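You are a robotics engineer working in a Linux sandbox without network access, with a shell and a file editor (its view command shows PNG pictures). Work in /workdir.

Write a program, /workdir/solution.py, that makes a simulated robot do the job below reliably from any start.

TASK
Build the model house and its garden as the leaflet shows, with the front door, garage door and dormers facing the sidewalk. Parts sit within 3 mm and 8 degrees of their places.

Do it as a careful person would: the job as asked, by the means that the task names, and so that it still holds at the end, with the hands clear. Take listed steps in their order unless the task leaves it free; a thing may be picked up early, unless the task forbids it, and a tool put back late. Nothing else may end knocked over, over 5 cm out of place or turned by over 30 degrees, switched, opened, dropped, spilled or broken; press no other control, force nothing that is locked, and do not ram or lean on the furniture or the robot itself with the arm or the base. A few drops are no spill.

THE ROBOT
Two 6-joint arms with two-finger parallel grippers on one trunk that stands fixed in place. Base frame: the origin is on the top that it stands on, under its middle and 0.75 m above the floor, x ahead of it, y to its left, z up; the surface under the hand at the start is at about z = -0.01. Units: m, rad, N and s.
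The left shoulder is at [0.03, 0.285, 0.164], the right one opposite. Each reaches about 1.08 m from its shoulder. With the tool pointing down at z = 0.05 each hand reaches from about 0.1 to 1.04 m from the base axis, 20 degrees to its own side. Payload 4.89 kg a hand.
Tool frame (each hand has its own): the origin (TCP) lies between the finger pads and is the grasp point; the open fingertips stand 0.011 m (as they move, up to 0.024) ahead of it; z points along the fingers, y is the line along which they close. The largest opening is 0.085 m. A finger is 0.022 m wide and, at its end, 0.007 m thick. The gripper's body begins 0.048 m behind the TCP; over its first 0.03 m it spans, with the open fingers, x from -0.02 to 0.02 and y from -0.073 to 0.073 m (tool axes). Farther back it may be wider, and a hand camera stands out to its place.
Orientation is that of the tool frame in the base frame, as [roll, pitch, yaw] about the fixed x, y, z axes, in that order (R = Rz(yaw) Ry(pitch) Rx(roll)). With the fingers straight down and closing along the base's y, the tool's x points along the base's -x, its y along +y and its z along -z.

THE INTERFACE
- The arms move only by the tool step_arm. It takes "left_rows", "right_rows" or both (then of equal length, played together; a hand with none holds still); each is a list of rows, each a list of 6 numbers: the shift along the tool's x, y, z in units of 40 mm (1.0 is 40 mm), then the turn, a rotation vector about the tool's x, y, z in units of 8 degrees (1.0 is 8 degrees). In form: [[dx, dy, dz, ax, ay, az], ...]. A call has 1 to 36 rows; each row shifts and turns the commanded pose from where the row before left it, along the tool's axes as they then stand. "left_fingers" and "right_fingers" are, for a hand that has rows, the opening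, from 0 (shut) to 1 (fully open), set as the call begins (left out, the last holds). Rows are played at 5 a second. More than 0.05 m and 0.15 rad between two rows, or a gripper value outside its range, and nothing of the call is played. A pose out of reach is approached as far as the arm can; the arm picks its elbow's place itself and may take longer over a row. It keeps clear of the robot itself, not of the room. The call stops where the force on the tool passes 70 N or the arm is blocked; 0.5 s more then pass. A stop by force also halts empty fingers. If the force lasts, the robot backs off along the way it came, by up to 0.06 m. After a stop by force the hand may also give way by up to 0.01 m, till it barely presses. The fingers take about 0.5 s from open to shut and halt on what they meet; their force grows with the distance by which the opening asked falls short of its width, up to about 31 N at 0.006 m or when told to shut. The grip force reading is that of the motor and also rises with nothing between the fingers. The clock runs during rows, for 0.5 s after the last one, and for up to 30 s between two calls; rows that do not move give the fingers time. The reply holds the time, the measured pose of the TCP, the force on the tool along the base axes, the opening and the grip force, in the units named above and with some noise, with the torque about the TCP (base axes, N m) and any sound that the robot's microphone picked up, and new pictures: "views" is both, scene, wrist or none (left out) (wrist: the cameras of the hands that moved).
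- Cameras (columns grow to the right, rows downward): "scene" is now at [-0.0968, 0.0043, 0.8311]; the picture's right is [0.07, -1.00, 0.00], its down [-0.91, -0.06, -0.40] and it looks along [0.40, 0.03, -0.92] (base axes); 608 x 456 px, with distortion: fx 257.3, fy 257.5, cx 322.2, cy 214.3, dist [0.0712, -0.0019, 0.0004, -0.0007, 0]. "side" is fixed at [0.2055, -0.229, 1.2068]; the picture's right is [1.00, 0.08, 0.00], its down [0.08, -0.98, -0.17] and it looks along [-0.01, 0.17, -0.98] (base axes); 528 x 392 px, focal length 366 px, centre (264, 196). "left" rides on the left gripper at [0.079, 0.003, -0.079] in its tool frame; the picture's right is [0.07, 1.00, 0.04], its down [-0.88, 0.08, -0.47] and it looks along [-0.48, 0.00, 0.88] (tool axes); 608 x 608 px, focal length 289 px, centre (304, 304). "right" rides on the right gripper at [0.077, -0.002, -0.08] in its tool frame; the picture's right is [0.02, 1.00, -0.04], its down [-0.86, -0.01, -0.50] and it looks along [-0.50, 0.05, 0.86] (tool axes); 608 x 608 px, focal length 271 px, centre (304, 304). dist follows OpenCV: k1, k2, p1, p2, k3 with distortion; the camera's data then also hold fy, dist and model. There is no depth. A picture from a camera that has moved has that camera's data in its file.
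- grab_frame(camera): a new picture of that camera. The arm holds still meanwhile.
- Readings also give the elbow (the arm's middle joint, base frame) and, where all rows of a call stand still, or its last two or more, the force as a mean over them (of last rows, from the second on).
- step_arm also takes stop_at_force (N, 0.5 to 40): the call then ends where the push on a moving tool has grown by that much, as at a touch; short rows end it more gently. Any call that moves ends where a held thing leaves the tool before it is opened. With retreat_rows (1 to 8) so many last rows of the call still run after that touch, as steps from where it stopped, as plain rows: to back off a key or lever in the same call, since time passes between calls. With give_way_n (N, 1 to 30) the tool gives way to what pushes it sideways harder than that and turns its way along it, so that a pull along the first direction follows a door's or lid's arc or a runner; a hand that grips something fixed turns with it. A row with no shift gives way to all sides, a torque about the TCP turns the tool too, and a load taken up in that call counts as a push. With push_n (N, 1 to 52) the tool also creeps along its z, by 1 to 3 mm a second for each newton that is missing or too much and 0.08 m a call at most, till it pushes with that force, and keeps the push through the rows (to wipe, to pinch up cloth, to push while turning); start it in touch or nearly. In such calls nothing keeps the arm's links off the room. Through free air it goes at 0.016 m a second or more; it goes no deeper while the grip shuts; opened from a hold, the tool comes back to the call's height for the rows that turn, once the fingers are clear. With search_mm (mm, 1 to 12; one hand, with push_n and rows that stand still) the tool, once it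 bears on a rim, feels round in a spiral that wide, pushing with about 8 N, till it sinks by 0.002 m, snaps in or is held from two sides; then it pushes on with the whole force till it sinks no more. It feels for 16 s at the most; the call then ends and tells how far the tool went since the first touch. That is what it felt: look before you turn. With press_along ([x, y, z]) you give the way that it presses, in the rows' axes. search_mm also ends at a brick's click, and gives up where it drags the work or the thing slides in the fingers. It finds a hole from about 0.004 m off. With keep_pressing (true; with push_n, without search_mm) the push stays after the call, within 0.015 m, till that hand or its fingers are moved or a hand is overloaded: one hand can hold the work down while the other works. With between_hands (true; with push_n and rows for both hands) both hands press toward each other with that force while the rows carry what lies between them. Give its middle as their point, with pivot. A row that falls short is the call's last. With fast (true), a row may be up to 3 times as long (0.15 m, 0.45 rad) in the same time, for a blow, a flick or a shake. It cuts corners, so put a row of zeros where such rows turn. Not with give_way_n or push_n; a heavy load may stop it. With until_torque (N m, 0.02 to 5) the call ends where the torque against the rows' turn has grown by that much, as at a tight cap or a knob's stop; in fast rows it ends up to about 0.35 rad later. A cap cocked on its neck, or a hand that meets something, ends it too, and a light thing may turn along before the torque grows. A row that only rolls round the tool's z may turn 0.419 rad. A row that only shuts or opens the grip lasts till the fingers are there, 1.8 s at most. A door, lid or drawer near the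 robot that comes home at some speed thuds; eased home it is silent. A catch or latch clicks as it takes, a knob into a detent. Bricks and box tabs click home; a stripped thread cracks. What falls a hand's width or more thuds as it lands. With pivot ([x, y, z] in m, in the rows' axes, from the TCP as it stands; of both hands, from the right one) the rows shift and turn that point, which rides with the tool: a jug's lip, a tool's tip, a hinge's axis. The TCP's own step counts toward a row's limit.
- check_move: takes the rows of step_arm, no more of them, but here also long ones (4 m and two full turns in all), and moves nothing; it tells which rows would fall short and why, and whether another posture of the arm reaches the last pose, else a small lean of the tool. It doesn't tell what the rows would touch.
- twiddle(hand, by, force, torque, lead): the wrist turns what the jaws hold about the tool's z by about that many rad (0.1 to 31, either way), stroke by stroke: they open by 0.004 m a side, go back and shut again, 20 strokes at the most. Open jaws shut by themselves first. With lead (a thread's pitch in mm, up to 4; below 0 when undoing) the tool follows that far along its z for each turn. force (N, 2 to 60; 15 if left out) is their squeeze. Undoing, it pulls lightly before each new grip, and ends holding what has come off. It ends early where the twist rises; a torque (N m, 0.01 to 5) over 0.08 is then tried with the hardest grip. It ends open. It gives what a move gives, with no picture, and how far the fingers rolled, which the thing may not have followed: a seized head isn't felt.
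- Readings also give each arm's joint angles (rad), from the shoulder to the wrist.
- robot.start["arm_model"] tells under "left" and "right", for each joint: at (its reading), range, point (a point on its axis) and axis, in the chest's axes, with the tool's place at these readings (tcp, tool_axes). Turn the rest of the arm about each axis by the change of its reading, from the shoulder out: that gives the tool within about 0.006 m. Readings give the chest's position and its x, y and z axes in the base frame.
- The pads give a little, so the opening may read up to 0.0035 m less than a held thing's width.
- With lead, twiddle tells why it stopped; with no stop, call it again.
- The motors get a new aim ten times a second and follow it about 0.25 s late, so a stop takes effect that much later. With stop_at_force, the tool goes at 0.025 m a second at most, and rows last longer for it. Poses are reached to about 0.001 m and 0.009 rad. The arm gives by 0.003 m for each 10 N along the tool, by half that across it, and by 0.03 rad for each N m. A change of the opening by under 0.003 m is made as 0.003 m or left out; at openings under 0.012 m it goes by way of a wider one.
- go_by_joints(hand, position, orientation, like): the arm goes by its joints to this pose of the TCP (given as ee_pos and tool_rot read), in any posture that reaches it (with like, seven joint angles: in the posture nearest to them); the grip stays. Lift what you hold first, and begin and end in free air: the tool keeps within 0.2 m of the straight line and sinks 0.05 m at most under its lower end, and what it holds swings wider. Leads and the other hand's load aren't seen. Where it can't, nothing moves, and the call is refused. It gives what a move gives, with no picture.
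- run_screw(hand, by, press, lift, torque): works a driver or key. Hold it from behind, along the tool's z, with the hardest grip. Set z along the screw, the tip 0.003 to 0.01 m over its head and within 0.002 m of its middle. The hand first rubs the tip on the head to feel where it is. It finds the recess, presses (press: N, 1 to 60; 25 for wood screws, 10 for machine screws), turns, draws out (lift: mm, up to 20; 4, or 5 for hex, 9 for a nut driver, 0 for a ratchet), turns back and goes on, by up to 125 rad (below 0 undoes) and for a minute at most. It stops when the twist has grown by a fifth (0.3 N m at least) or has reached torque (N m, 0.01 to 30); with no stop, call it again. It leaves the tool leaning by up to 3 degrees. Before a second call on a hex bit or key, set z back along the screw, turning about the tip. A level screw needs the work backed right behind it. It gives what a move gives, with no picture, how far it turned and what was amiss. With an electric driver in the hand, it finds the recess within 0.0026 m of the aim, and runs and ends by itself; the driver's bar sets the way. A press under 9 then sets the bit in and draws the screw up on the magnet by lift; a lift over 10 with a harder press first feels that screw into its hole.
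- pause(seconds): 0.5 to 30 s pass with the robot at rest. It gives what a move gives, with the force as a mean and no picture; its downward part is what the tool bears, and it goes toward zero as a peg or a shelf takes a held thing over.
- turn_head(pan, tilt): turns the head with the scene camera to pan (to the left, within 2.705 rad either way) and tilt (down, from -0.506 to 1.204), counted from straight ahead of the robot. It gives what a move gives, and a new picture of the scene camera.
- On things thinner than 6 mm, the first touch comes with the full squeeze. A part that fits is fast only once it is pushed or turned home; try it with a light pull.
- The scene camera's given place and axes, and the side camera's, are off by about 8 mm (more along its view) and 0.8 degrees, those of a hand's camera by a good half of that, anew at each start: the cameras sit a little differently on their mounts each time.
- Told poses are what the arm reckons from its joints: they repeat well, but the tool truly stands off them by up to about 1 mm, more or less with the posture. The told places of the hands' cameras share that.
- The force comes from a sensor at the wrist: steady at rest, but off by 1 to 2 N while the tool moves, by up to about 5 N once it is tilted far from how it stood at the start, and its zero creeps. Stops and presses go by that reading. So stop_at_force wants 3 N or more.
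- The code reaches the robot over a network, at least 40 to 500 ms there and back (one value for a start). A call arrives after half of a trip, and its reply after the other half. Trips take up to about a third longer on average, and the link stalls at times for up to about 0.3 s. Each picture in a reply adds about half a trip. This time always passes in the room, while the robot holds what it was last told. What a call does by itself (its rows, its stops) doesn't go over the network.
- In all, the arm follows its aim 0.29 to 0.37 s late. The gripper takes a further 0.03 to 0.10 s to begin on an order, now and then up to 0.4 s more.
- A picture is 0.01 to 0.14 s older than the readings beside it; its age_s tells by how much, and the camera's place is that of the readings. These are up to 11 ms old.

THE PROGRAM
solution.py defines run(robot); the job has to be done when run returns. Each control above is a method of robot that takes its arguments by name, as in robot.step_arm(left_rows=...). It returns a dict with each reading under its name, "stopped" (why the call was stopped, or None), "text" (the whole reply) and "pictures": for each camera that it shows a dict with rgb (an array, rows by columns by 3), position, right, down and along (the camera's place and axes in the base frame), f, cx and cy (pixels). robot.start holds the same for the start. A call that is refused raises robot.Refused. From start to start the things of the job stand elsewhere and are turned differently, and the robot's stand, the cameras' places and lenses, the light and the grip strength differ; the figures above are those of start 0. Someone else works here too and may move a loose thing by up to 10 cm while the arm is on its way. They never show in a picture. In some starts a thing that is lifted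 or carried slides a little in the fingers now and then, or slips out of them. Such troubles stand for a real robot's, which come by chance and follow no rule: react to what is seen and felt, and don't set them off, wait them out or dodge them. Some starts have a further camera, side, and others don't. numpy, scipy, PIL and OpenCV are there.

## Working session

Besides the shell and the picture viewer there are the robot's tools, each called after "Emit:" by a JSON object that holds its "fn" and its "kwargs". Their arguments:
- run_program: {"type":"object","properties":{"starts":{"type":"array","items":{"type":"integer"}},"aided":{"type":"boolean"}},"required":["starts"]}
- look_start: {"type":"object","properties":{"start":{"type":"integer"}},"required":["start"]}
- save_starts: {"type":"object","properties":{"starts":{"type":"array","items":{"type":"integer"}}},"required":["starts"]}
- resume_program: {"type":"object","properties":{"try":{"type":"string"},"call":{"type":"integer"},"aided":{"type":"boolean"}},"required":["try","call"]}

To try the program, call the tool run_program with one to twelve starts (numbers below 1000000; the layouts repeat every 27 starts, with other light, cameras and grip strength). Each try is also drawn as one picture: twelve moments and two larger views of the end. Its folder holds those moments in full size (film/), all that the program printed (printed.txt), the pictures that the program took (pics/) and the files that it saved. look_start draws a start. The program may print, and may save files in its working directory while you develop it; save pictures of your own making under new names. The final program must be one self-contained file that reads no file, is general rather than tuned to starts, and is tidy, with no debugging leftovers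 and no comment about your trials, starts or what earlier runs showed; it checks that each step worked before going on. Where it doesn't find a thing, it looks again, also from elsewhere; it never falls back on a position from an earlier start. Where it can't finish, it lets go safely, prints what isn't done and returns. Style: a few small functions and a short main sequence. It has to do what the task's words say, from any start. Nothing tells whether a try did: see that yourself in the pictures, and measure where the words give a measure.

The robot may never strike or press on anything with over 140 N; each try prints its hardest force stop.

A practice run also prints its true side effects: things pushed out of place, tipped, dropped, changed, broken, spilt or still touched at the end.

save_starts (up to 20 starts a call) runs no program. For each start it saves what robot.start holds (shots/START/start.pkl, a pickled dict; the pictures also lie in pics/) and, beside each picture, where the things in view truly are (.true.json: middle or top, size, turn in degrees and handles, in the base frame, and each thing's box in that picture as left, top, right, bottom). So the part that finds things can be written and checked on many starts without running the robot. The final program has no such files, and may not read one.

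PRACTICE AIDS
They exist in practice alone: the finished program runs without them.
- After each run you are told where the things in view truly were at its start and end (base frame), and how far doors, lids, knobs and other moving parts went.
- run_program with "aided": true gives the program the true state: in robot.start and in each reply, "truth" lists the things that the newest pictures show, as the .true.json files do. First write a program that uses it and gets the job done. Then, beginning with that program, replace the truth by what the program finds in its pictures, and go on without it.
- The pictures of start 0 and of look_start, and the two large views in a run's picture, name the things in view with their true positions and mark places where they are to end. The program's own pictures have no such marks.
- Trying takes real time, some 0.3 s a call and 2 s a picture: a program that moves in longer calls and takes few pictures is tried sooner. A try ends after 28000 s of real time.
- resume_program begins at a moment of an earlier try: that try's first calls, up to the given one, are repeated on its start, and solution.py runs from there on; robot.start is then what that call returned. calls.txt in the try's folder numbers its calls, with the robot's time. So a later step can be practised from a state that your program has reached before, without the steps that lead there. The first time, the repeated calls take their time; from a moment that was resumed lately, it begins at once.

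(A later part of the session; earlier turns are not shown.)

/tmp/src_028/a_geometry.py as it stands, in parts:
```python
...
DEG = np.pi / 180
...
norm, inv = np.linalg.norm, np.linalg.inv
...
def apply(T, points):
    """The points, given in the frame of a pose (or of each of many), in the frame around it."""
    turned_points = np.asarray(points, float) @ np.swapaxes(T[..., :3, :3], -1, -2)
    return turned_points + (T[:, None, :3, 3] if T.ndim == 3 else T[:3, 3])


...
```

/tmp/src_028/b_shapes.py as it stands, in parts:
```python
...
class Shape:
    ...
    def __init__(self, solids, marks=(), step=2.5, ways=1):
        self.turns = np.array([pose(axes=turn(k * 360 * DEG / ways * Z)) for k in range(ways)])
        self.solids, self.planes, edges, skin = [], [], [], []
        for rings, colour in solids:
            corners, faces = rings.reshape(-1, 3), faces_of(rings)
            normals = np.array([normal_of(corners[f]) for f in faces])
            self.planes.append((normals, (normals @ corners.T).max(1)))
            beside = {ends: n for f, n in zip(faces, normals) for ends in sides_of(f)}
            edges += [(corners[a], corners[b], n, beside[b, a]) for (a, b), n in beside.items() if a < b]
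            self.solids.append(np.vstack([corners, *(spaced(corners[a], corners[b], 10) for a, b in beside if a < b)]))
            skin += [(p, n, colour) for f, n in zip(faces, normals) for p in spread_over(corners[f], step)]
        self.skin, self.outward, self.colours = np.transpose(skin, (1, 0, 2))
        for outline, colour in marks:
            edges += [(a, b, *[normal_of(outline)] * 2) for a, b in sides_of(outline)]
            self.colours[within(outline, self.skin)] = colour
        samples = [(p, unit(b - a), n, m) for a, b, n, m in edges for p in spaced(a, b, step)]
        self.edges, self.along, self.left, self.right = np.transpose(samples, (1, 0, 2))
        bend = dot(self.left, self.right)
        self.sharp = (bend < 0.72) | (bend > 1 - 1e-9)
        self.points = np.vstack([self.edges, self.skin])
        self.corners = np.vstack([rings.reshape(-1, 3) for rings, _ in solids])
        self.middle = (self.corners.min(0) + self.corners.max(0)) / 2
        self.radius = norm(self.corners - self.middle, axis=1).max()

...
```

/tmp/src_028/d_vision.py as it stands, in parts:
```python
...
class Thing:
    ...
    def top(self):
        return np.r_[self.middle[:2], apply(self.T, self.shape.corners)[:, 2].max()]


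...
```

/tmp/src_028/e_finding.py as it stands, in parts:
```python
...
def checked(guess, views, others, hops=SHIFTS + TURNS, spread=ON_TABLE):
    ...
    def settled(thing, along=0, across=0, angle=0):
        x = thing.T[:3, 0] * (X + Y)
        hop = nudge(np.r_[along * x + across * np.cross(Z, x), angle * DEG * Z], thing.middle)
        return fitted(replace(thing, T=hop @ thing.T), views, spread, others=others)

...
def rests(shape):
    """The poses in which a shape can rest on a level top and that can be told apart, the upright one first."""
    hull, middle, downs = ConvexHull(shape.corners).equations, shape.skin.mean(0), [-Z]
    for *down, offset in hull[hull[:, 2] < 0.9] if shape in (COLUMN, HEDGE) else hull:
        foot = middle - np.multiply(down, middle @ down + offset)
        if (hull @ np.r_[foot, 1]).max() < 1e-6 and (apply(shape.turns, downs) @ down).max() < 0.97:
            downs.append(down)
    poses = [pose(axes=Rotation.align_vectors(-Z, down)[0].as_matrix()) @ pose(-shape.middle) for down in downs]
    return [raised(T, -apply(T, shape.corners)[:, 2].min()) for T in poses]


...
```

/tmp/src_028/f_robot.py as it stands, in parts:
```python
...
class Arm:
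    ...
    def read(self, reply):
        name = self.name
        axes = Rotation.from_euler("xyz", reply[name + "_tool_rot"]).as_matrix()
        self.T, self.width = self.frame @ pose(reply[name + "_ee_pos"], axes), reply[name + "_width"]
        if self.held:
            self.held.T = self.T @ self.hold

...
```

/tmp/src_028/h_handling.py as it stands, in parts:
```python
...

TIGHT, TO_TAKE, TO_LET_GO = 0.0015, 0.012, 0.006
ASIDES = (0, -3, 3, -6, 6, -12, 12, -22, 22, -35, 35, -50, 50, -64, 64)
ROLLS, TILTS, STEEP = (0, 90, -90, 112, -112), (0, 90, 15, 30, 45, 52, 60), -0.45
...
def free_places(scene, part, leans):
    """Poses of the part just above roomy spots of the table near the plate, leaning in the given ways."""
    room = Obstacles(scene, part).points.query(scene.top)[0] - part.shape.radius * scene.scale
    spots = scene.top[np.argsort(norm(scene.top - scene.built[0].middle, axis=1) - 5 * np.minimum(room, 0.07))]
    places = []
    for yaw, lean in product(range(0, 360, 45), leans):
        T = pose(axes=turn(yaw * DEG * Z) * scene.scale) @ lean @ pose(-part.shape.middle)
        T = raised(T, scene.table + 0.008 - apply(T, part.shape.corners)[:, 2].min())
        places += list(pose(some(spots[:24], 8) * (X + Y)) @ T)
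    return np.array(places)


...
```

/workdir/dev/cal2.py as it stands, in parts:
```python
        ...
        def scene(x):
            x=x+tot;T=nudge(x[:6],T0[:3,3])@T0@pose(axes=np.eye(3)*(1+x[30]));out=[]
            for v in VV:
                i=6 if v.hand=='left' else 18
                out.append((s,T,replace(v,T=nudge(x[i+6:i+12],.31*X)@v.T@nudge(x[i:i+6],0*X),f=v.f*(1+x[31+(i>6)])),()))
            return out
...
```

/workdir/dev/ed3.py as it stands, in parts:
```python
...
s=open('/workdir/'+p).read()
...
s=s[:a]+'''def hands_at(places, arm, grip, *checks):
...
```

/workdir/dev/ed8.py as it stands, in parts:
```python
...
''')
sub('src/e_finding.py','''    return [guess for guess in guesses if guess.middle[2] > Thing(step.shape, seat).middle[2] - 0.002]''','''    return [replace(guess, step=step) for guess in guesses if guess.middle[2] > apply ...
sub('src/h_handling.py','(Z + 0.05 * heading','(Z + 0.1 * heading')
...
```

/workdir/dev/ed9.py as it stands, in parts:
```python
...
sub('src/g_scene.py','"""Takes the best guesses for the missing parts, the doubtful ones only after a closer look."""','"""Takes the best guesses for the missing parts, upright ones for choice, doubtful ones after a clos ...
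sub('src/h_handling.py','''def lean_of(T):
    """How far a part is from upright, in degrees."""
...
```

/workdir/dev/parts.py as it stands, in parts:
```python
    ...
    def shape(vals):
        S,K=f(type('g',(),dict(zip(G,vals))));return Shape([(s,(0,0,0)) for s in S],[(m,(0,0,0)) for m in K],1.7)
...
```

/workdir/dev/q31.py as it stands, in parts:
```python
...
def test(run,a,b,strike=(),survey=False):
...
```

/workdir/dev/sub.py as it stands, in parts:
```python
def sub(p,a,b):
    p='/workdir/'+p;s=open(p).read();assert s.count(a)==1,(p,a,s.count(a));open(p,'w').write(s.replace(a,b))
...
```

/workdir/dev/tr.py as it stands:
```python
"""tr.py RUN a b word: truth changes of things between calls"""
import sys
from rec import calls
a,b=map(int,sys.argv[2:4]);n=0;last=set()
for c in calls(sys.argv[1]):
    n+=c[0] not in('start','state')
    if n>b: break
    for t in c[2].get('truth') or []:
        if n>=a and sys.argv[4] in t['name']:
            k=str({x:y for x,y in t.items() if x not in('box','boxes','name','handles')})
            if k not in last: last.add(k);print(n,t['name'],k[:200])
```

```bash
cd /workdir/dev; grep -n "found\|seated\|SETBACK\|SHIFT\|STRUCK\|DRAG\|FAULT\|Error" ../runs/028_start240/log.txt | sed -n '19,44p' | cut -c1-130;  grep -A12 "===== upper" ../runs/028_start240/log.txt | grep "hover\|gripped\|hold" | head -5 | cut -c1-150; grep "TOUCH upper" ../runs/028_start240/log.txt | head -3 | cut -c1-150; python3 tr.py 028_start240 1 480 "upper" | tail -22 | head -12| cut -c1-150
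```

```text
183:[99] FAULT GROUND_FLOOR 4 15 [0.2248 0.1802 0.0959]
186:[99] SETBACK harness slip
197:[116] found GROUND_FLOOR 0.7904657653183709 551.1182060062465 [226.3248 178.0303  19.903 ] [ 0.0019  0.3476 -0.9377]
202:[117] SHIFT GROUND_FLOOR 90 0 0 left 6.189779581556705
234:[125] STRUCK GROUND_FLOOR
236:[150] found GROUND_FLOOR 0.8316575663995145 340.53520128620517 [160.0991 -10.6664  65.5714] [1. 0. 0.]
373:[172] FAULT COLUMN 8 18 [ 0.377  -0.2051  0.1369]
376:[172] SETBACK harness slip
392:[182] found COLUMN 0.7387217016961565 inf [ 405.2012 -192.9113    1.3877] [0. 1. 0.]
400:[187] SHIFT COLUMN 90 0 0 right 3.2994677891055946
427:[192] STRUCK COLUMN
430:[197] found COLUMN 0.794404972070143 inf [166.703   25.2401   1.3877] [0. 1. 0.]
435:[201] SHIFT COLUMN 90 0 0 right 2.9016671668768033
461:[205] STRUCK COLUMN
463:[208] found COLUMN 0.8214889779637731 inf [117.0577 -90.2144   0.7943] [ 0.0427  0.9991 -0.006 ]
519:[215] FAULT PORCH_ROOF 5 26 [ 0.2172 -0.3152  0.0961]
522:[215] SETBACK harness slip
542:[231] found PORCH_ROOF 0.700984847931449 inf [ 235.0064 -314.8127    5.2955] [-0.0067  0.0073  1.    ]
579:[237] FAULT UPPER_FLOOR 11 15 [0.3927 0.0669 0.1191]
582:[237] SETBACK harness slip
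601:[268] found UPPER_FLOOR 0.7761416357889583 inf [468.0524  89.8389  13.5599] [-0.0034 -0.2422 -0.9702]
607:[271] SHIFT UPPER_FLOOR 90 0 0 left 6.566930033017751
634:[275] STRUCK UPPER_FLOOR
635:[291] found UPPER_FLOOR 0.78349979020323 inf [392.3782 321.1389  65.5714] [-1.  0.  0.]
763:[299] SETBACK the upper floor doesn't go in
793:[307] STRUCK UPPER_FLOOR
[236] hover 0.7886233701742477 [0.0754 0.2776 0.    ]
[236] gripped 0.7791002094980205 [-0.0042  0.0975 -0.061 ] 50.0 49.7
[272] hover 0.8076455336920128 [-0.0725  0.5668  0.    ]
[272] gripped 0.7962826856760047 [0.6118 1.0439 0.051 ] 50.0 49.7
[273] hold SAME 0.863035612877789 0.863035612877789 [-0.0054  0.067   0.0022] [0.0143 0.0003 0.0251]
[295] TOUCH upper floor 0 left 11.7 drop [0.] off [ 0.0019  0.3777 10.7697] seat [ 0.0304 -0.0504 -0.0656] x [-0.869  -0.003   0.4948] aside [0. 0. 0.
[295] TOUCH upper floor 1 left 5.79 drop [0.] off [-0.4171  0.4338  5.3313] seat [ 0.1091 -0.251   0.0242] x [-0.8678 -0.007   0.4968] aside [0. 0. 0.
[295] TOUCH upper floor 2 left 5.74 drop [0.] off [-0.0547 -0.4566  5.2827] seat [0.0914 0.0827 0.0497] x [-0.8678 -0.0034  0.4968] aside [-0.2721 -0.
428 upper floor {'centre': [0.397, 0.325, 0.066], 'size': [0.138, 0.05, 0.035], 'yaw': 100.0, 'tilt': 90, 'foot_top_z': [-0.004, 0.135]}
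429 upper floor {'centre': [0.397, 0.325, 0.066], 'size': [0.138, 0.05, 0.035], 'yaw': -135.0, 'tilt': 90, 'foot_top_z': [-0.004, 0.135]}
449 upper floor {'centre': [0.397, 0.325, 0.085], 'size': [0.138, 0.05, 0.035], 'yaw': 63.0, 'tilt': 90, 'foot_top_z': [0.015, 0.154]}
450 upper floor {'centre': [0.357, -0.009, 0.096], 'size': [0.138, 0.05, 0.035], 'yaw': -95.0, 'tilt': 180, 'foot_top_z': [0.078, 0.114]}
452 upper floor {'centre': [0.357, -0.01, 0.073], 'size': [0.138, 0.05, 0.035], 'yaw': -95.0, 'tilt': 180, 'foot_top_z': [0.055, 0.091]}
454 upper floor {'centre': [0.357, -0.01, 0.07], 'size': [0.138, 0.05, 0.035], 'yaw': -95.0, 'tilt': 180, 'foot_top_z': [0.052, 0.088]}
455 upper floor {'centre': [0.358, -0.009, 0.067], 'size': [0.138, 0.05, 0.035], 'yaw': -95.0, 'tilt': 180, 'foot_top_z': [0.05, 0.085]}
457 upper floor {'centre': [0.356, -0.009, 0.069], 'size': [0.138, 0.05, 0.035], 'yaw': -95.0, 'tilt': 180, 'foot_top_z': [0.051, 0.087]}
458 upper floor {'centre': [0.356, -0.009, 0.067], 'size': [0.138, 0.05, 0.035], 'yaw': -95.0, 'tilt': 180, 'foot_top_z': [0.05, 0.085]}
460 upper floor {'centre': [0.357, -0.01, 0.07], 'size': [0.138, 0.05, 0.035], 'yaw': -95.0, 'tilt': 180, 'foot_top_z': [0.052, 0.087]}
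461 upper floor {'centre': [0.357, -0.01, 0.067], 'size': [0.138, 0.05, 0.035], 'yaw': -95.0, 'tilt': 180, 'foot_top_z': [0.05, 0.085]}
463 upper floor {'centre': [0.358, -0.009, 0.07], 'size': [0.138, 0.05, 0.035], 'yaw': -95.0, 'tilt': 179, 'foot_top_z': [0.051, 0.088]}
```

```bash
cd /workdir/dev; grep -n "skin.mean\|\.centre" ../src/*.py | cut -c1-140; sed -n '620,636p' ../runs/028_start240/log.txt | cut -c1-80 | grep "#" | sed -n '1p;$p'; python3 - <<'E'
from sub import *
sub('src/b_shapes.py','''        self.middle = (self.corners.min(0) + self.corners.max(0)) / 2
''','''        self.middle, self.centroid = (self.corners.min(0) + self.corners.max(0)) / 2, self.skin.mean(0)
''')
for f in ('e_finding','h_handling'):
    p='/workdir/src/%s.py'%f;s=open(p).read().replace('shape.skin.mean(0)','shape.centroid');open(p,'w').write(s)
sub('src/e_finding.py','angle * DEG * Z], thing.middle)','angle * DEG * Z], apply(thing.T, thing.shape.centroid))')
sub('src/h_handling.py','''norm(scene.top - scene.built[0].middle, axis=1) - 5''','''norm(abs(scene.top[:, :2]) - HANDY, axis=1) - 5''')
sub('src/h_handling.py','''roomy spots of the table near the plate,''','''roomy spots of the table within easy reach,''')
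sub('src/h_handling.py','''TIGHT, TO_TAKE, TO_LET_GO = 0.0015, 0.012, 0.006
''','''TIGHT, TO_TAKE, TO_LET_GO, HANDY = 0.0015, 0.012, 0.006, (0.45, 0.27)
''')
E
python3 - <<'E'
from q31 import *
import re
L=open('../runs/028_start240/log.txt').read().split('\n')
for i,l in enumerate(L):
    if 'found UPPER' in l and i>630:
        n=int(re.findall(r'#(\d+)',' '.join(L[i-30:i]))[-1])
        if n<700: test('028_start240',n-12,n,[('UPPER_FLOOR',(.39,.32))])
E
```

```text
../src/d_vision.py:43:        return q[..., :2] / np.maximum(q[..., 2:], 1e-4) * self.f + self.centre
../src/d_vision.py:46:        q = (pixels - self.centre) / self.f
../src/e_finding.py:125:    hull, middle, downs = ConvexHull(shape.corners).equations, shape.skin.mean(0), [-Z]
../src/h_handling.py:87:    faces = np.argmax(ups @ hull[:, :3].T / (hull @ np.r_[shape.skin.mean(0), 1]), 1)
../src/h_handling.py:303:    spot = skin[np.argmax(skin[:, 2] - 2 * norm((skin - skin.mean(0))[:, :2], axis=1))]
[273]   #428 left 20 t 1132.6 [0.3769, 0.3058, 0.0741] F [-0.4, 0.3, 2.7] w 0.05
[275]   #440 grab_frame {'camera': 'left'}
028_start240 428 ['found UPPER_FLOOR 0.87 inf [396.09 324.82  65.57] [-1.  0.  0.]'] missing [] closer 0 12s
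028_start240 533 ['found UPPER_FLOOR 0.67 inf [309.31 253.91  18.71] [-0.01  0.01  1.  ]'] missing [] closer 0 9s
028_start240 636 ['found UPPER_FLOOR 0.73 inf [352.8  289.32  14.22] [-0.02  0.02 -1.  ]'] missing [] closer 0 9s
```

```bash
cd /workdir; ls; ls src dev; wc -l src/*.py; cat dev/build.py dev/t_log.py
```

```text
dev
pics
runs
shots
solution.py
src
start0
view
dev:
build.py
cal0.pkl
cal0.py
cal16.pkl
cal16.py
cal2.py
cand.py
cand2.py
cand3.py
core.py
crop.py
e1.py
ed1.py
ed2.py
ed3.py
ed4.py
ed5.py
ed6.py
ed7.py
ed8.py
ed9.py
explore_base.py
fake.py
geo.py
holds.py
kinerr.py
leaf.py
lg.py
lg.sh
lim.py
mc.py
mkreplay.py
mkresume.py
parts.py
pegs.py
pickable.py
pics.py
plans.py
plate.py
plate0.pkl
q.py
q1.py
q10.py
q11.py
q12.py
q13.py
q14.py
q15.py
q16.py
q17.py
q18.py
q19.py
q2.py
q20.py
q21.py
q22.py
q23.py
q24.py
q25.py
q26.py
q27.py
q28.py
q29.py
q3.py
q30.py
q31.py
q32.py
q33.py
q34.py
q35.py
q4.py
q5.py
q6.py
q7.py
q8.py
q9.py
rec.py
rep.py
scene1.pkl
scene26.pkl
scene5.pkl
scene8.pkl
sizes.py
sm.py
sub.py
t_base.py
t_depth.py
t_drop.py
t_drop2.py
t_log.py
t_res.py
t_search.py
t_survey.py
t_try.py
t_x.py
tab.py
tl.py
tr.py
util.py

src:
a_geometry.py
b_shapes.py
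c_kit.py
d_vision.py
e_finding.py
f_robot.py
g_scene.py
h_handling.py
i_main.py
   81 src/a_geometry.py
  122 src/b_shapes.py
  123 src/c_kit.py
  217 src/d_vision.py
  179 src/e_finding.py
  197 src/f_robot.py
  360 src/g_scene.py
  326 src/h_handling.py
  112 src/i_main.py
 1717 total
"""build.py [dev files...]: solution.py = src/*.py + dev tails"""
import glob,sys
open('/workdir/solution.py','w').write(''.join(open(f).read() for f in sorted(glob.glob('/workdir/src/*.py'))+['/workdir/dev/'+a for a in sys.argv[1:]]))

# ---- dev logging
import pickle, time, traceback
np.set_printoptions(precision=4,suppress=True,linewidth=220)
def say(*a): print('[%.0f]'%time.process_time(),*a,file=open('log.txt','a'))
class Recorder:
    def __init__(s,robot):
        s.robot=robot;s.start=robot.start;s.Refused=robot.Refused;s.n=0;s.f=open('calls.pkl','wb');s.keep('start',{},robot.start)
    def keep(s,name,kw,o):
        o=dict(o);o['pictures']={k:dict(p,rgb=cv2.imencode('.png',p['rgb'])[1]) for k,p in o.get('pictures',{}).items() if k in('left','right')}
        pickle.dump((name,kw,o),s.f);s.f.flush()
    def __getattr__(s,name):
        def call(**kw):
            assert s.n<1100,'dev limit'
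            o=getattr(s.robot,name)(**kw);s.n+=1;s.keep(name,kw,o);s.last=o
            if name=='step_arm':
                h='left' if 'left_rows' in kw else 'right'
                say('  #%d'%s.n,h,len(kw[h+'_rows']),'t',o['time'],o[h+'_ee_pos'],'F',o[h+'_force'],'w',o[h+'_width'],o['stopped'] or '',{k:v for k,v in o.items() if k not in s.start and 'allow a turn' not in k and 'mean' not in k} or '')
            else: say('  #%d'%s.n,name,kw)
            return o
        return call
def nm(t): return [k for k,v in globals().items() if v is t.shape][0]
def tell(thing,seen,tag='again'):
    say(tag, nm(thing), thing.step is not None, seen.score, (seen.middle - thing.middle)@axes_of(thing.T) * 1e3, turn_of(seen.T @ inv(thing.T)) / DEG);return seen
def snapshot(scene):
    scene.arms[0].robot.keep('state',dict(things=[[(nm(t),t.T) for t in g] for g in (scene.fixed,scene.built,scene.loose)],steps=[t.step and t.step.name for t in scene.built],frame=scene.arms[0].frame,lens=[a.lens for a in scene.arms],white=[a.white for a in scene.arms],table=scene.table,scale=scene.scale,top=scene.top),{})
_run=run
def run(robot):
    try: _run(Recorder(robot))
    except Exception as e: say(traceback.format_exc());print('CRASH',repr(e))
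    import resource;say('MEM',resource.getrusage(0).ru_maxrss>>10)
```

```bash
cd /workdir; cat src/a_geometry.py src/b_shapes.py src/c_kit.py
```

```text
"""Builds the model house and its garden, step by step as in the leaflet."""
from collections import Counter
from dataclasses import dataclass, replace
from functools import cache, partial
from itertools import pairwise, product

import cv2
import numpy as np
from scipy import ndimage
from scipy.optimize import minimize
from scipy.spatial import ConvexHull, KDTree
from scipy.spatial.transform import Rotation


class Setback(Exception):
    """A move or a check didn't turn out as it should."""


# ------------------------------------------------------------------ geometry

X, Y, Z = np.eye(3)
DEG = np.pi / 180
DOWN = np.diag([-1.0, 1.0, -1.0])
norm, inv = np.linalg.norm, np.linalg.inv


def unit(v):
    return v / np.maximum(norm(v, axis=-1, keepdims=True), 1e-12)


def dot(a, b):
    return np.einsum("...i,...i", a, b)


def pose(place=(0, 0, 0), axes=np.eye(3)):
    """A 4 x 4 pose, or one for each of many places."""
    T = np.zeros(np.shape(place)[:-1] + (4, 4))
    T[..., :3, :3], T[..., :3, 3], T[..., 3, 3] = axes, place, 1
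    return T


def place_of(T):
    return T[..., :3, 3]


def axes_of(T):
    """The rotation of a pose that may also hold a scale."""
    return unit(T[..., :3, :3])


def turn(vector):
    return Rotation.from_rotvec(vector).as_matrix()


def turn_of(T):
    return Rotation.from_matrix(axes_of(T)).as_rotvec()


def lean_of(T):
    """How far a pose is from upright, in degrees."""
    return np.arccos(np.clip(axes_of(T)[..., 2, 2], -1, 1)) / DEG


def heading(angle):
    return np.stack([np.cos(angle), np.sin(angle), 0 * angle], -1)


def apply(T, points):
    """The points, given in the frame of a pose (or of each of many), in the frame around it."""
    turned_points = np.asarray(points, float) @ np.swapaxes(T[..., :3, :3], -1, -2)
    return turned_points + (T[:, None, :3, 3] if T.ndim == 3 else T[:3, 3])


def raised(T, height):
    return pose(np.multiply.outer(height, Z)) @ T


def nudge(step, about=(0, 0, 0)):
    """The motion that turns by step[3:6] about a point and shifts by step[:3]."""
    R = turn(step[3:6])
    return pose(step[:3] + (about - R @ about), R)


# -------------------------------------------------- shapes, in the kit's own mm


def rect(x0, x1, y0, y1, z):
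    return np.array([(x0, y0, z), (x1, y0, z), (x1, y1, z), (x0, y1, z)], float)


def patch(length, width, z, x=0, y=0):
    return rect(x - length / 2, x + length / 2, y - width / 2, y + width / 2, z)


def circle(radius, z, x=0, y=0, sides=12):
    a = np.arange(sides) * 2 * np.pi / sides
    return np.c_[x + radius * np.cos(a), y + radius * np.sin(a), z + 0 * a]


def box(length, width, z0, z1, x=0, y=0):
    return np.array([patch(length, width, z, x, y) for z in (z0, z1)])


def turned(profile, x=0, y=0, sides=24):
    return np.array([circle(radius, z, x, y, sides) for radius, z in profile])


def gabled(length, width, eaves, ridge):
    """A block under a pitched roof whose ridge runs along x."""
    w = width / 2
    section = [(-w, 0), (w, 0), (w, eaves), (0, ridge), (-w, eaves)]
    return np.array([[(x, y, z) for y, z in section] for x in (-length / 2, length / 2)])


def crosswise(points):
    return points @ turn(90 * DEG * Z).T


def panel(x, width, z0, z1, y):
    """The outline of a door or window in the front (y < 0) or back wall."""
    outline = rect(x - width / 2, x + width / 2, z0, z1, y)[:, [0, 2, 1]]
    return outline if y < 0 else outline[::-1]


def normal_of(outline):
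    return unit(np.cross(outline, np.roll(outline, -1, 0)).sum(0))


def faces_of(rings):
    """The faces of a convex solid given as a stack of rings, as lists of corner numbers."""
    k = np.arange(rings[..., 0].size).reshape(rings.shape[:2])
    n = np.roll(k, -1, 1)
    return [k[0, ::-1], k[-1], *np.stack([k[:-1], n[:-1], n[1:], k[1:]], -1).reshape(-1, 4)]


def spaced(a, b, step):
    count = int(norm(b - a) / step + 0.437) or 1
    return a + (np.arange(count)[:, None] + 0.5) / count * (b - a)


def sides_of(outline):
    return zip(outline, np.roll(outline, -1, 0))


def spread_over(face, step):
    middle, rows = face.mean(0), []
    for a, b in sides_of(face - middle):
        count = int(norm(np.cross(a, unit(b - a))) / step) + 1
        rows += [spaced(t * a, t * b, step) for t in (np.arange(count) + 0.5) / count]
    return middle + np.vstack(rows)


def within(outline, points):
    normal, a = normal_of(outline), outline - points[:, None]
    b = np.roll(a, -1, 1)
    return (abs(a[:, 0] @ normal) < 0.2) & (np.arctan2(np.cross(a, b) @ normal, dot(a, b)).sum(1) > 3)


class Shape:
    """Coloured convex solids with marks drawn on them, and points along their edges and on their skin."""

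    def __init__(self, solids, marks=(), step=2.5, ways=1):
        self.turns = np.array([pose(axes=turn(k * 360 * DEG / ways * Z)) for k in range(ways)])
        self.solids, self.planes, edges, skin = [], [], [], []
        for rings, colour in solids:
            corners, faces = rings.reshape(-1, 3), faces_of(rings)
            normals = np.array([normal_of(corners[f]) for f in faces])
            self.planes.append((normals, (normals @ corners.T).max(1)))
            beside = {ends: n for f, n in zip(faces, normals) for ends in sides_of(f)}
            edges += [(corners[a], corners[b], n, beside[b, a]) for (a, b), n in beside.items() if a < b]
            self.solids.append(np.vstack([corners, *(spaced(corners[a], corners[b], 10) for a, b in beside if a < b)]))
            skin += [(p, n, colour) for f, n in zip(faces, normals) for p in spread_over(corners[f], step)]
        self.skin, self.outward, self.colours = np.transpose(skin, (1, 0, 2))
        for outline, colour in marks:
            edges += [(a, b, *[normal_of(outline)] * 2) for a, b in sides_of(outline)]
            self.colours[within(outline, self.skin)] = colour
        samples = [(p, unit(b - a), n, m) for a, b, n, m in edges for p in spaced(a, b, step)]
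        self.edges, self.along, self.left, self.right = np.transpose(samples, (1, 0, 2))
        bend = dot(self.left, self.right)
        self.sharp = (bend < 0.72) | (bend > 1 - 1e-9)
        self.points = np.vstack([self.edges, self.skin])
        self.corners = np.vstack([rings.reshape(-1, 3) for rings, _ in solids])
        self.middle, self.centroid = (self.corners.min(0) + self.corners.max(0)) / 2, self.skin.mean(0)
        self.radius = norm(self.corners - self.middle, axis=1).max()

    def hides(self, eye, points, grown=-0.15):
        """Which of the points this shape covers, as seen from the eye."""
        hidden = np.zeros(len(points), bool)
        close = norm(np.cross(self.middle - eye, unit(points - eye)), axis=1) < self.radius + max(grown, 0)
        if close.any():
            for normals, offsets in self.planes:
                speed = (points[close] - eye) @ normals.T + 1e-12
                share = (offsets + grown - normals @ eye) / speed
                enters = np.where(speed < 0, share, 0).max(1, initial=0)
                hidden[close] |= enters < np.where(speed > 0, share, 1).min(1, initial=1)
        return hidden

    def edges_from(self, eye):
        """The numbers of the edge points that show as an outline or a crease from the eye."""
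        sight = unit(eye - self.edges)
        a, b = dot(sight, self.left), dot(sight, self.right)
        shown = np.flatnonzero((a * b < 0) | (self.sharp & (np.minimum(a, b) > 0.15)))
        return shown[~self.hides(eye, self.edges[shown])]


# ------------------------------------------------------------------- the kit
# A part's x runs to the right and its y away from the sidewalk; z = 0 is its underside.
# Colours are shares of the table's colour.

WHITE, GREY, STONE, SLATE = (1.1, 1.1, 1.1), (0.86, 0.87, 0.88), (0.75, 0.75, 0.74), (0.37, 0.38, 0.41)
BRICK, CLAY, BROWN, IVORY = (0.71, 0.48, 0.42), (0.76, 0.62, 0.55), (0.7, 0.53, 0.41), (0.95, 0.93, 0.85)
CREAM, WOOD, BARK = (1.04, 0.95, 0.77), (0.87, 0.72, 0.54), (0.32, 0.25, 0.21)
GRASS, LEAF, FIR, PANE = (0.47, 0.6, 0.36), (0.36, 0.52, 0.28), (0.29, 0.42, 0.32), (0.6, 0.62, 0.63)
PLATE_HEIGHT, TABLE_SHADE, ROUND = 18, 180, 24


def pegs(apart, z, x=0, y=0):
    return [(turned([(3.9, z), (3.9, z + 5.7)], x + side * apart / 2, y, 12), BROWN) for side in (-1, 1)]


def underside(length, width, holes_apart, colour):
    holes = [(circle(4.2, 0, side * holes_apart / 2)[::-1], BARK) for side in (-1, 1)]
    return [(patch(length - 0.1, width - 0.1, 0)[::-1], colour), *holes]


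def storey(length, height, holes_apart, pegs_apart, colour, panels, ways=1):
    marks = [(patch(length - 0.1, 53.9, height), CREAM), *underside(length, 54, holes_apart, CREAM), *panels]
    return Shape([(box(length, 54, 0, height), colour), *pegs(pegs_apart, height)], marks, ways=ways)


def tree(crown, colour):
    trunk = turned([(3.9, 0), (3.9, crown[0][1])], sides=12)
    return Shape([(turned(crown), colour), (trunk, BARK)], ways=ROUND)


def roof_pocket(length, width, x, y):
    outline = patch(length, width, 36, x, y)
    return outline - np.outer(abs(outline[:, 1]), Z) * 27.5 / 29.5


def leaning(*outline):
    return np.array(outline) @ [X, turn(-30 * DEG * X) @ Z]


LAWNS = [[(-155, -83), (-48, -83), (-48, -23.8), (-68.4, -23.8), (-68.4, 8), (-100, 8), (-100, 62),
          (50, 62), (50, 57), (111.5, 57), (111.5, 3), (107.5, 3), (107.5, -83), (155, -83), (155, 95),
          (-155, 95)],
         [(-32, -83), (55.5, -83), (55.5, 3), (51.5, 3), (51.5, 8), (-11.6, 8), (-11.6, -23.8), (-32, -23.8)]]
LAWN_MARKS = [(np.array(lawn) @ [X, Y], GRASS) for lawn in LAWNS]
LAWN = Shape([(box(310, 178, -0.1, 0, 0, 6), GRASS)], LAWN_MARKS, step=6)
PLATE = Shape([(box(322, 202, -PLATE_HEIGHT, 0), BARK), *pegs(100, 0, -25, 35), *pegs(32, 0, 81.5, 30)],
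              [(rect(-155, 155, -95, 95, 0), STONE), *LAWN_MARKS,
               (patch(56.8, 14.8, 0, 12, -66), GRASS), (patch(70.8, 10.8, 0, -102, -70), GRASS),
               *[(circle(4.2, 0, x, y), FIR) for x, y in ((-132, 62), (-118, -28), (133, -48))]], step=4)

DECK = Shape([(box(56, 30, 0, 13), BROWN)], [(patch(11.6, 11.6, 13, x), BARK) for x in (-19, 19)], ways=2)
GROUND_FLOOR = storey(150, 40, 100, 76, BRICK, [
    *[(panel(x, 16, 14, 31.5, 27), PANE) for x in (-45, 0, 45)], (panel(-58, 16, 14, 31.5, -27), PANE),
    (panel(-15, 16, 9, 35, -27), PANE), (panel(43.5, 36, 14, 31.5, -27), PANE)])
UPPER_FLOOR = storey(150, 32, 76, 124, CREAM, [
    (panel(x, 14, 9, 25, y), PANE) for x in (-56, -20, 20, 56) for y in (-27, 27)], ways=2)
GARAGE = storey(60, 34, 32, 40, BRICK, [(panel(0, 47, 0.1, 27, -27), WHITE)])
GARAGE_ROOF = Shape([(gabled(60, 58, 8, 26), GREY)], underside(60, 58, 40, GREY), ways=2)
PORCH_ROOF = Shape([(crosswise(gabled(30, 56, 8, 20)), GREY)],
                   [(patch(11.6, 11.6, 0, x)[::-1], SLATE) for x in (-19, 19)], ways=2)
MAIN_ROOF = Shape([(gabled(156, 59, 8.5, 36), SLATE)], [
    *[(roof_pocket(22.8, 20.8, x, -14.5), SLATE) for x in (-34, 34)], (roof_pocket(14.8, 14.8, 62, 6), SLATE),
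    *underside(156, 59, 124, IVORY)])
COLUMN = Shape([(box(10.6, 10.6, 0, 39.8), WHITE)], step=2, ways=4)
CHIMNEY = Shape([(box(13.6, 13.6, 0, 34.3), CLAY), (box(16, 16, 34.3, 37), GREY)], step=2, ways=4)
DORMER = Shape([(crosswise(gabled(20, 22, 24, 32)), GREY)],
               [(panel(0, 14, 10.7, 21, y), PANE) for y in (-10, 10)], step=2, ways=2)
HEDGE = Shape([(box(55, 13.6, 0, 20.4), LEAF)], ways=2)
FENCE = Shape([(box(70, 10, 0, 6.7), GREY), (box(66, 2, 16, 18.5), GREY),
               *[(box(3.8, 3.4, 6.7, 23, 6.5 * k), GREY) for k in range(-5, 6)]], step=2, ways=2)
ROUND_TREE = tree([(7.7, 26), (15.1, 32), (18, 40), (18, 50), (14.1, 59), (5, 64)], LEAF)
CYPRESS = tree([(5.1, 22), (11, 28), (11, 47.5), (7.3, 69), (1, 86)], FIR)
RACK = Shape([(box(229.5, 69.5, 0, 15), WOOD)], step=4, ways=2)

# Things to keep clear of, in true mm: the robot's post and stands, the room around the table, the leaflet.
POST = Shape([(turned([(56, -15), (56, 50)]), SLATE), (box(105, 56, 50, 105, 20), SLATE),
              (np.array([patch(44, 44, 100, -10), patch(44, 44, 850, -150)]), SLATE)], step=5)
FOOT = Shape([(box(200, 200, -15, 0), SLATE)], step=4)
STAND = Shape([(turned([(78, 0), (78, 100)]), SLATE)], step=5)
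ROOM = Shape([(box(1600, 10, 0, 700, 0, 425), WHITE),
              *[(box(10, 480, 0, 300, x, 190), WHITE) for x in (-700, 700)]], step=20)
LEAFLET = Shape([(np.array([rect(-208, 208, 3, 165, 5.2), rect(-208, 208, 153, 160, 265)]), WHITE)], [
    (leaning((84.3, 17.6), (195, 17.6), (195, 85), (84.3, 85)), LEAF),
    (leaning((-36, 44), (52, 23), (74, 58), (40, 78), (-3, 84)), LEAF),
    (leaning((-195, 218), (-139, 205), (-124, 228), (-174, 238)), LEAF)], step=6)


@dataclass
class Step:
    """A part, its seat on the plate, how deep it sinks in, and what bears it.

    A pocket in a slope has one higher wall, at its back (+) or front (-); a part that leaves
    the fingers little to hold in its seat is let go a small drop above it."""
    name: str
    shape: Shape
    seat: tuple
    depth: float
    bearer: Shape
    wall: float = 0.0
    drop: float = 0.0


STEPS = [
    Step("porch deck", DECK, (-40, -8.5, -4), 4, PLATE),
    Step("ground floor", GROUND_FLOOR, (-25, 35, 0), 6, PLATE),
    Step("garage", GARAGE, (81.5, 30, 0), 6, PLATE),
    Step("garage roof", GARAGE_ROOF, (81.5, 30, 34), 6, GARAGE),
    Step("left column", COLUMN, (-59, -8.5, 0), 9, DECK),
    Step("right column", COLUMN, (-21, -8.5, 0), 9, DECK),
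    Step("porch roof", PORCH_ROOF, (-40, -8.5, 35), 5, COLUMN),
    Step("upper floor", UPPER_FLOOR, (-25, 35, 40), 6, GROUND_FLOOR),
    Step("main roof", MAIN_ROOF, (-25, 35, 72), 6, UPPER_FLOOR),
    Step("chimney", CHIMNEY, (37, 41, 90), 5.5, MAIN_ROOF, wall=-12.5),
    Step("left dormer", DORMER, (-59, 20.5, 76), 8.8, MAIN_ROOF, wall=19.4, drop=4.5),
    Step("right dormer", DORMER, (9, 20.5, 76), 8.8, MAIN_ROOF, wall=19.4, drop=4.5),
    Step("hedge", HEDGE, (12, -66, -5), 5, PLATE),
    Step("fence", FENCE, (-102, -70, -5), 5, PLATE),
    Step("cypress", CYPRESS, (-132, 62, -12), 12, PLATE),
    Step("left round tree", ROUND_TREE, (-118, -28, -12), 12, PLATE),
    Step("right round tree", ROUND_TREE, (133, -48, -12), 12, PLATE),
]
```

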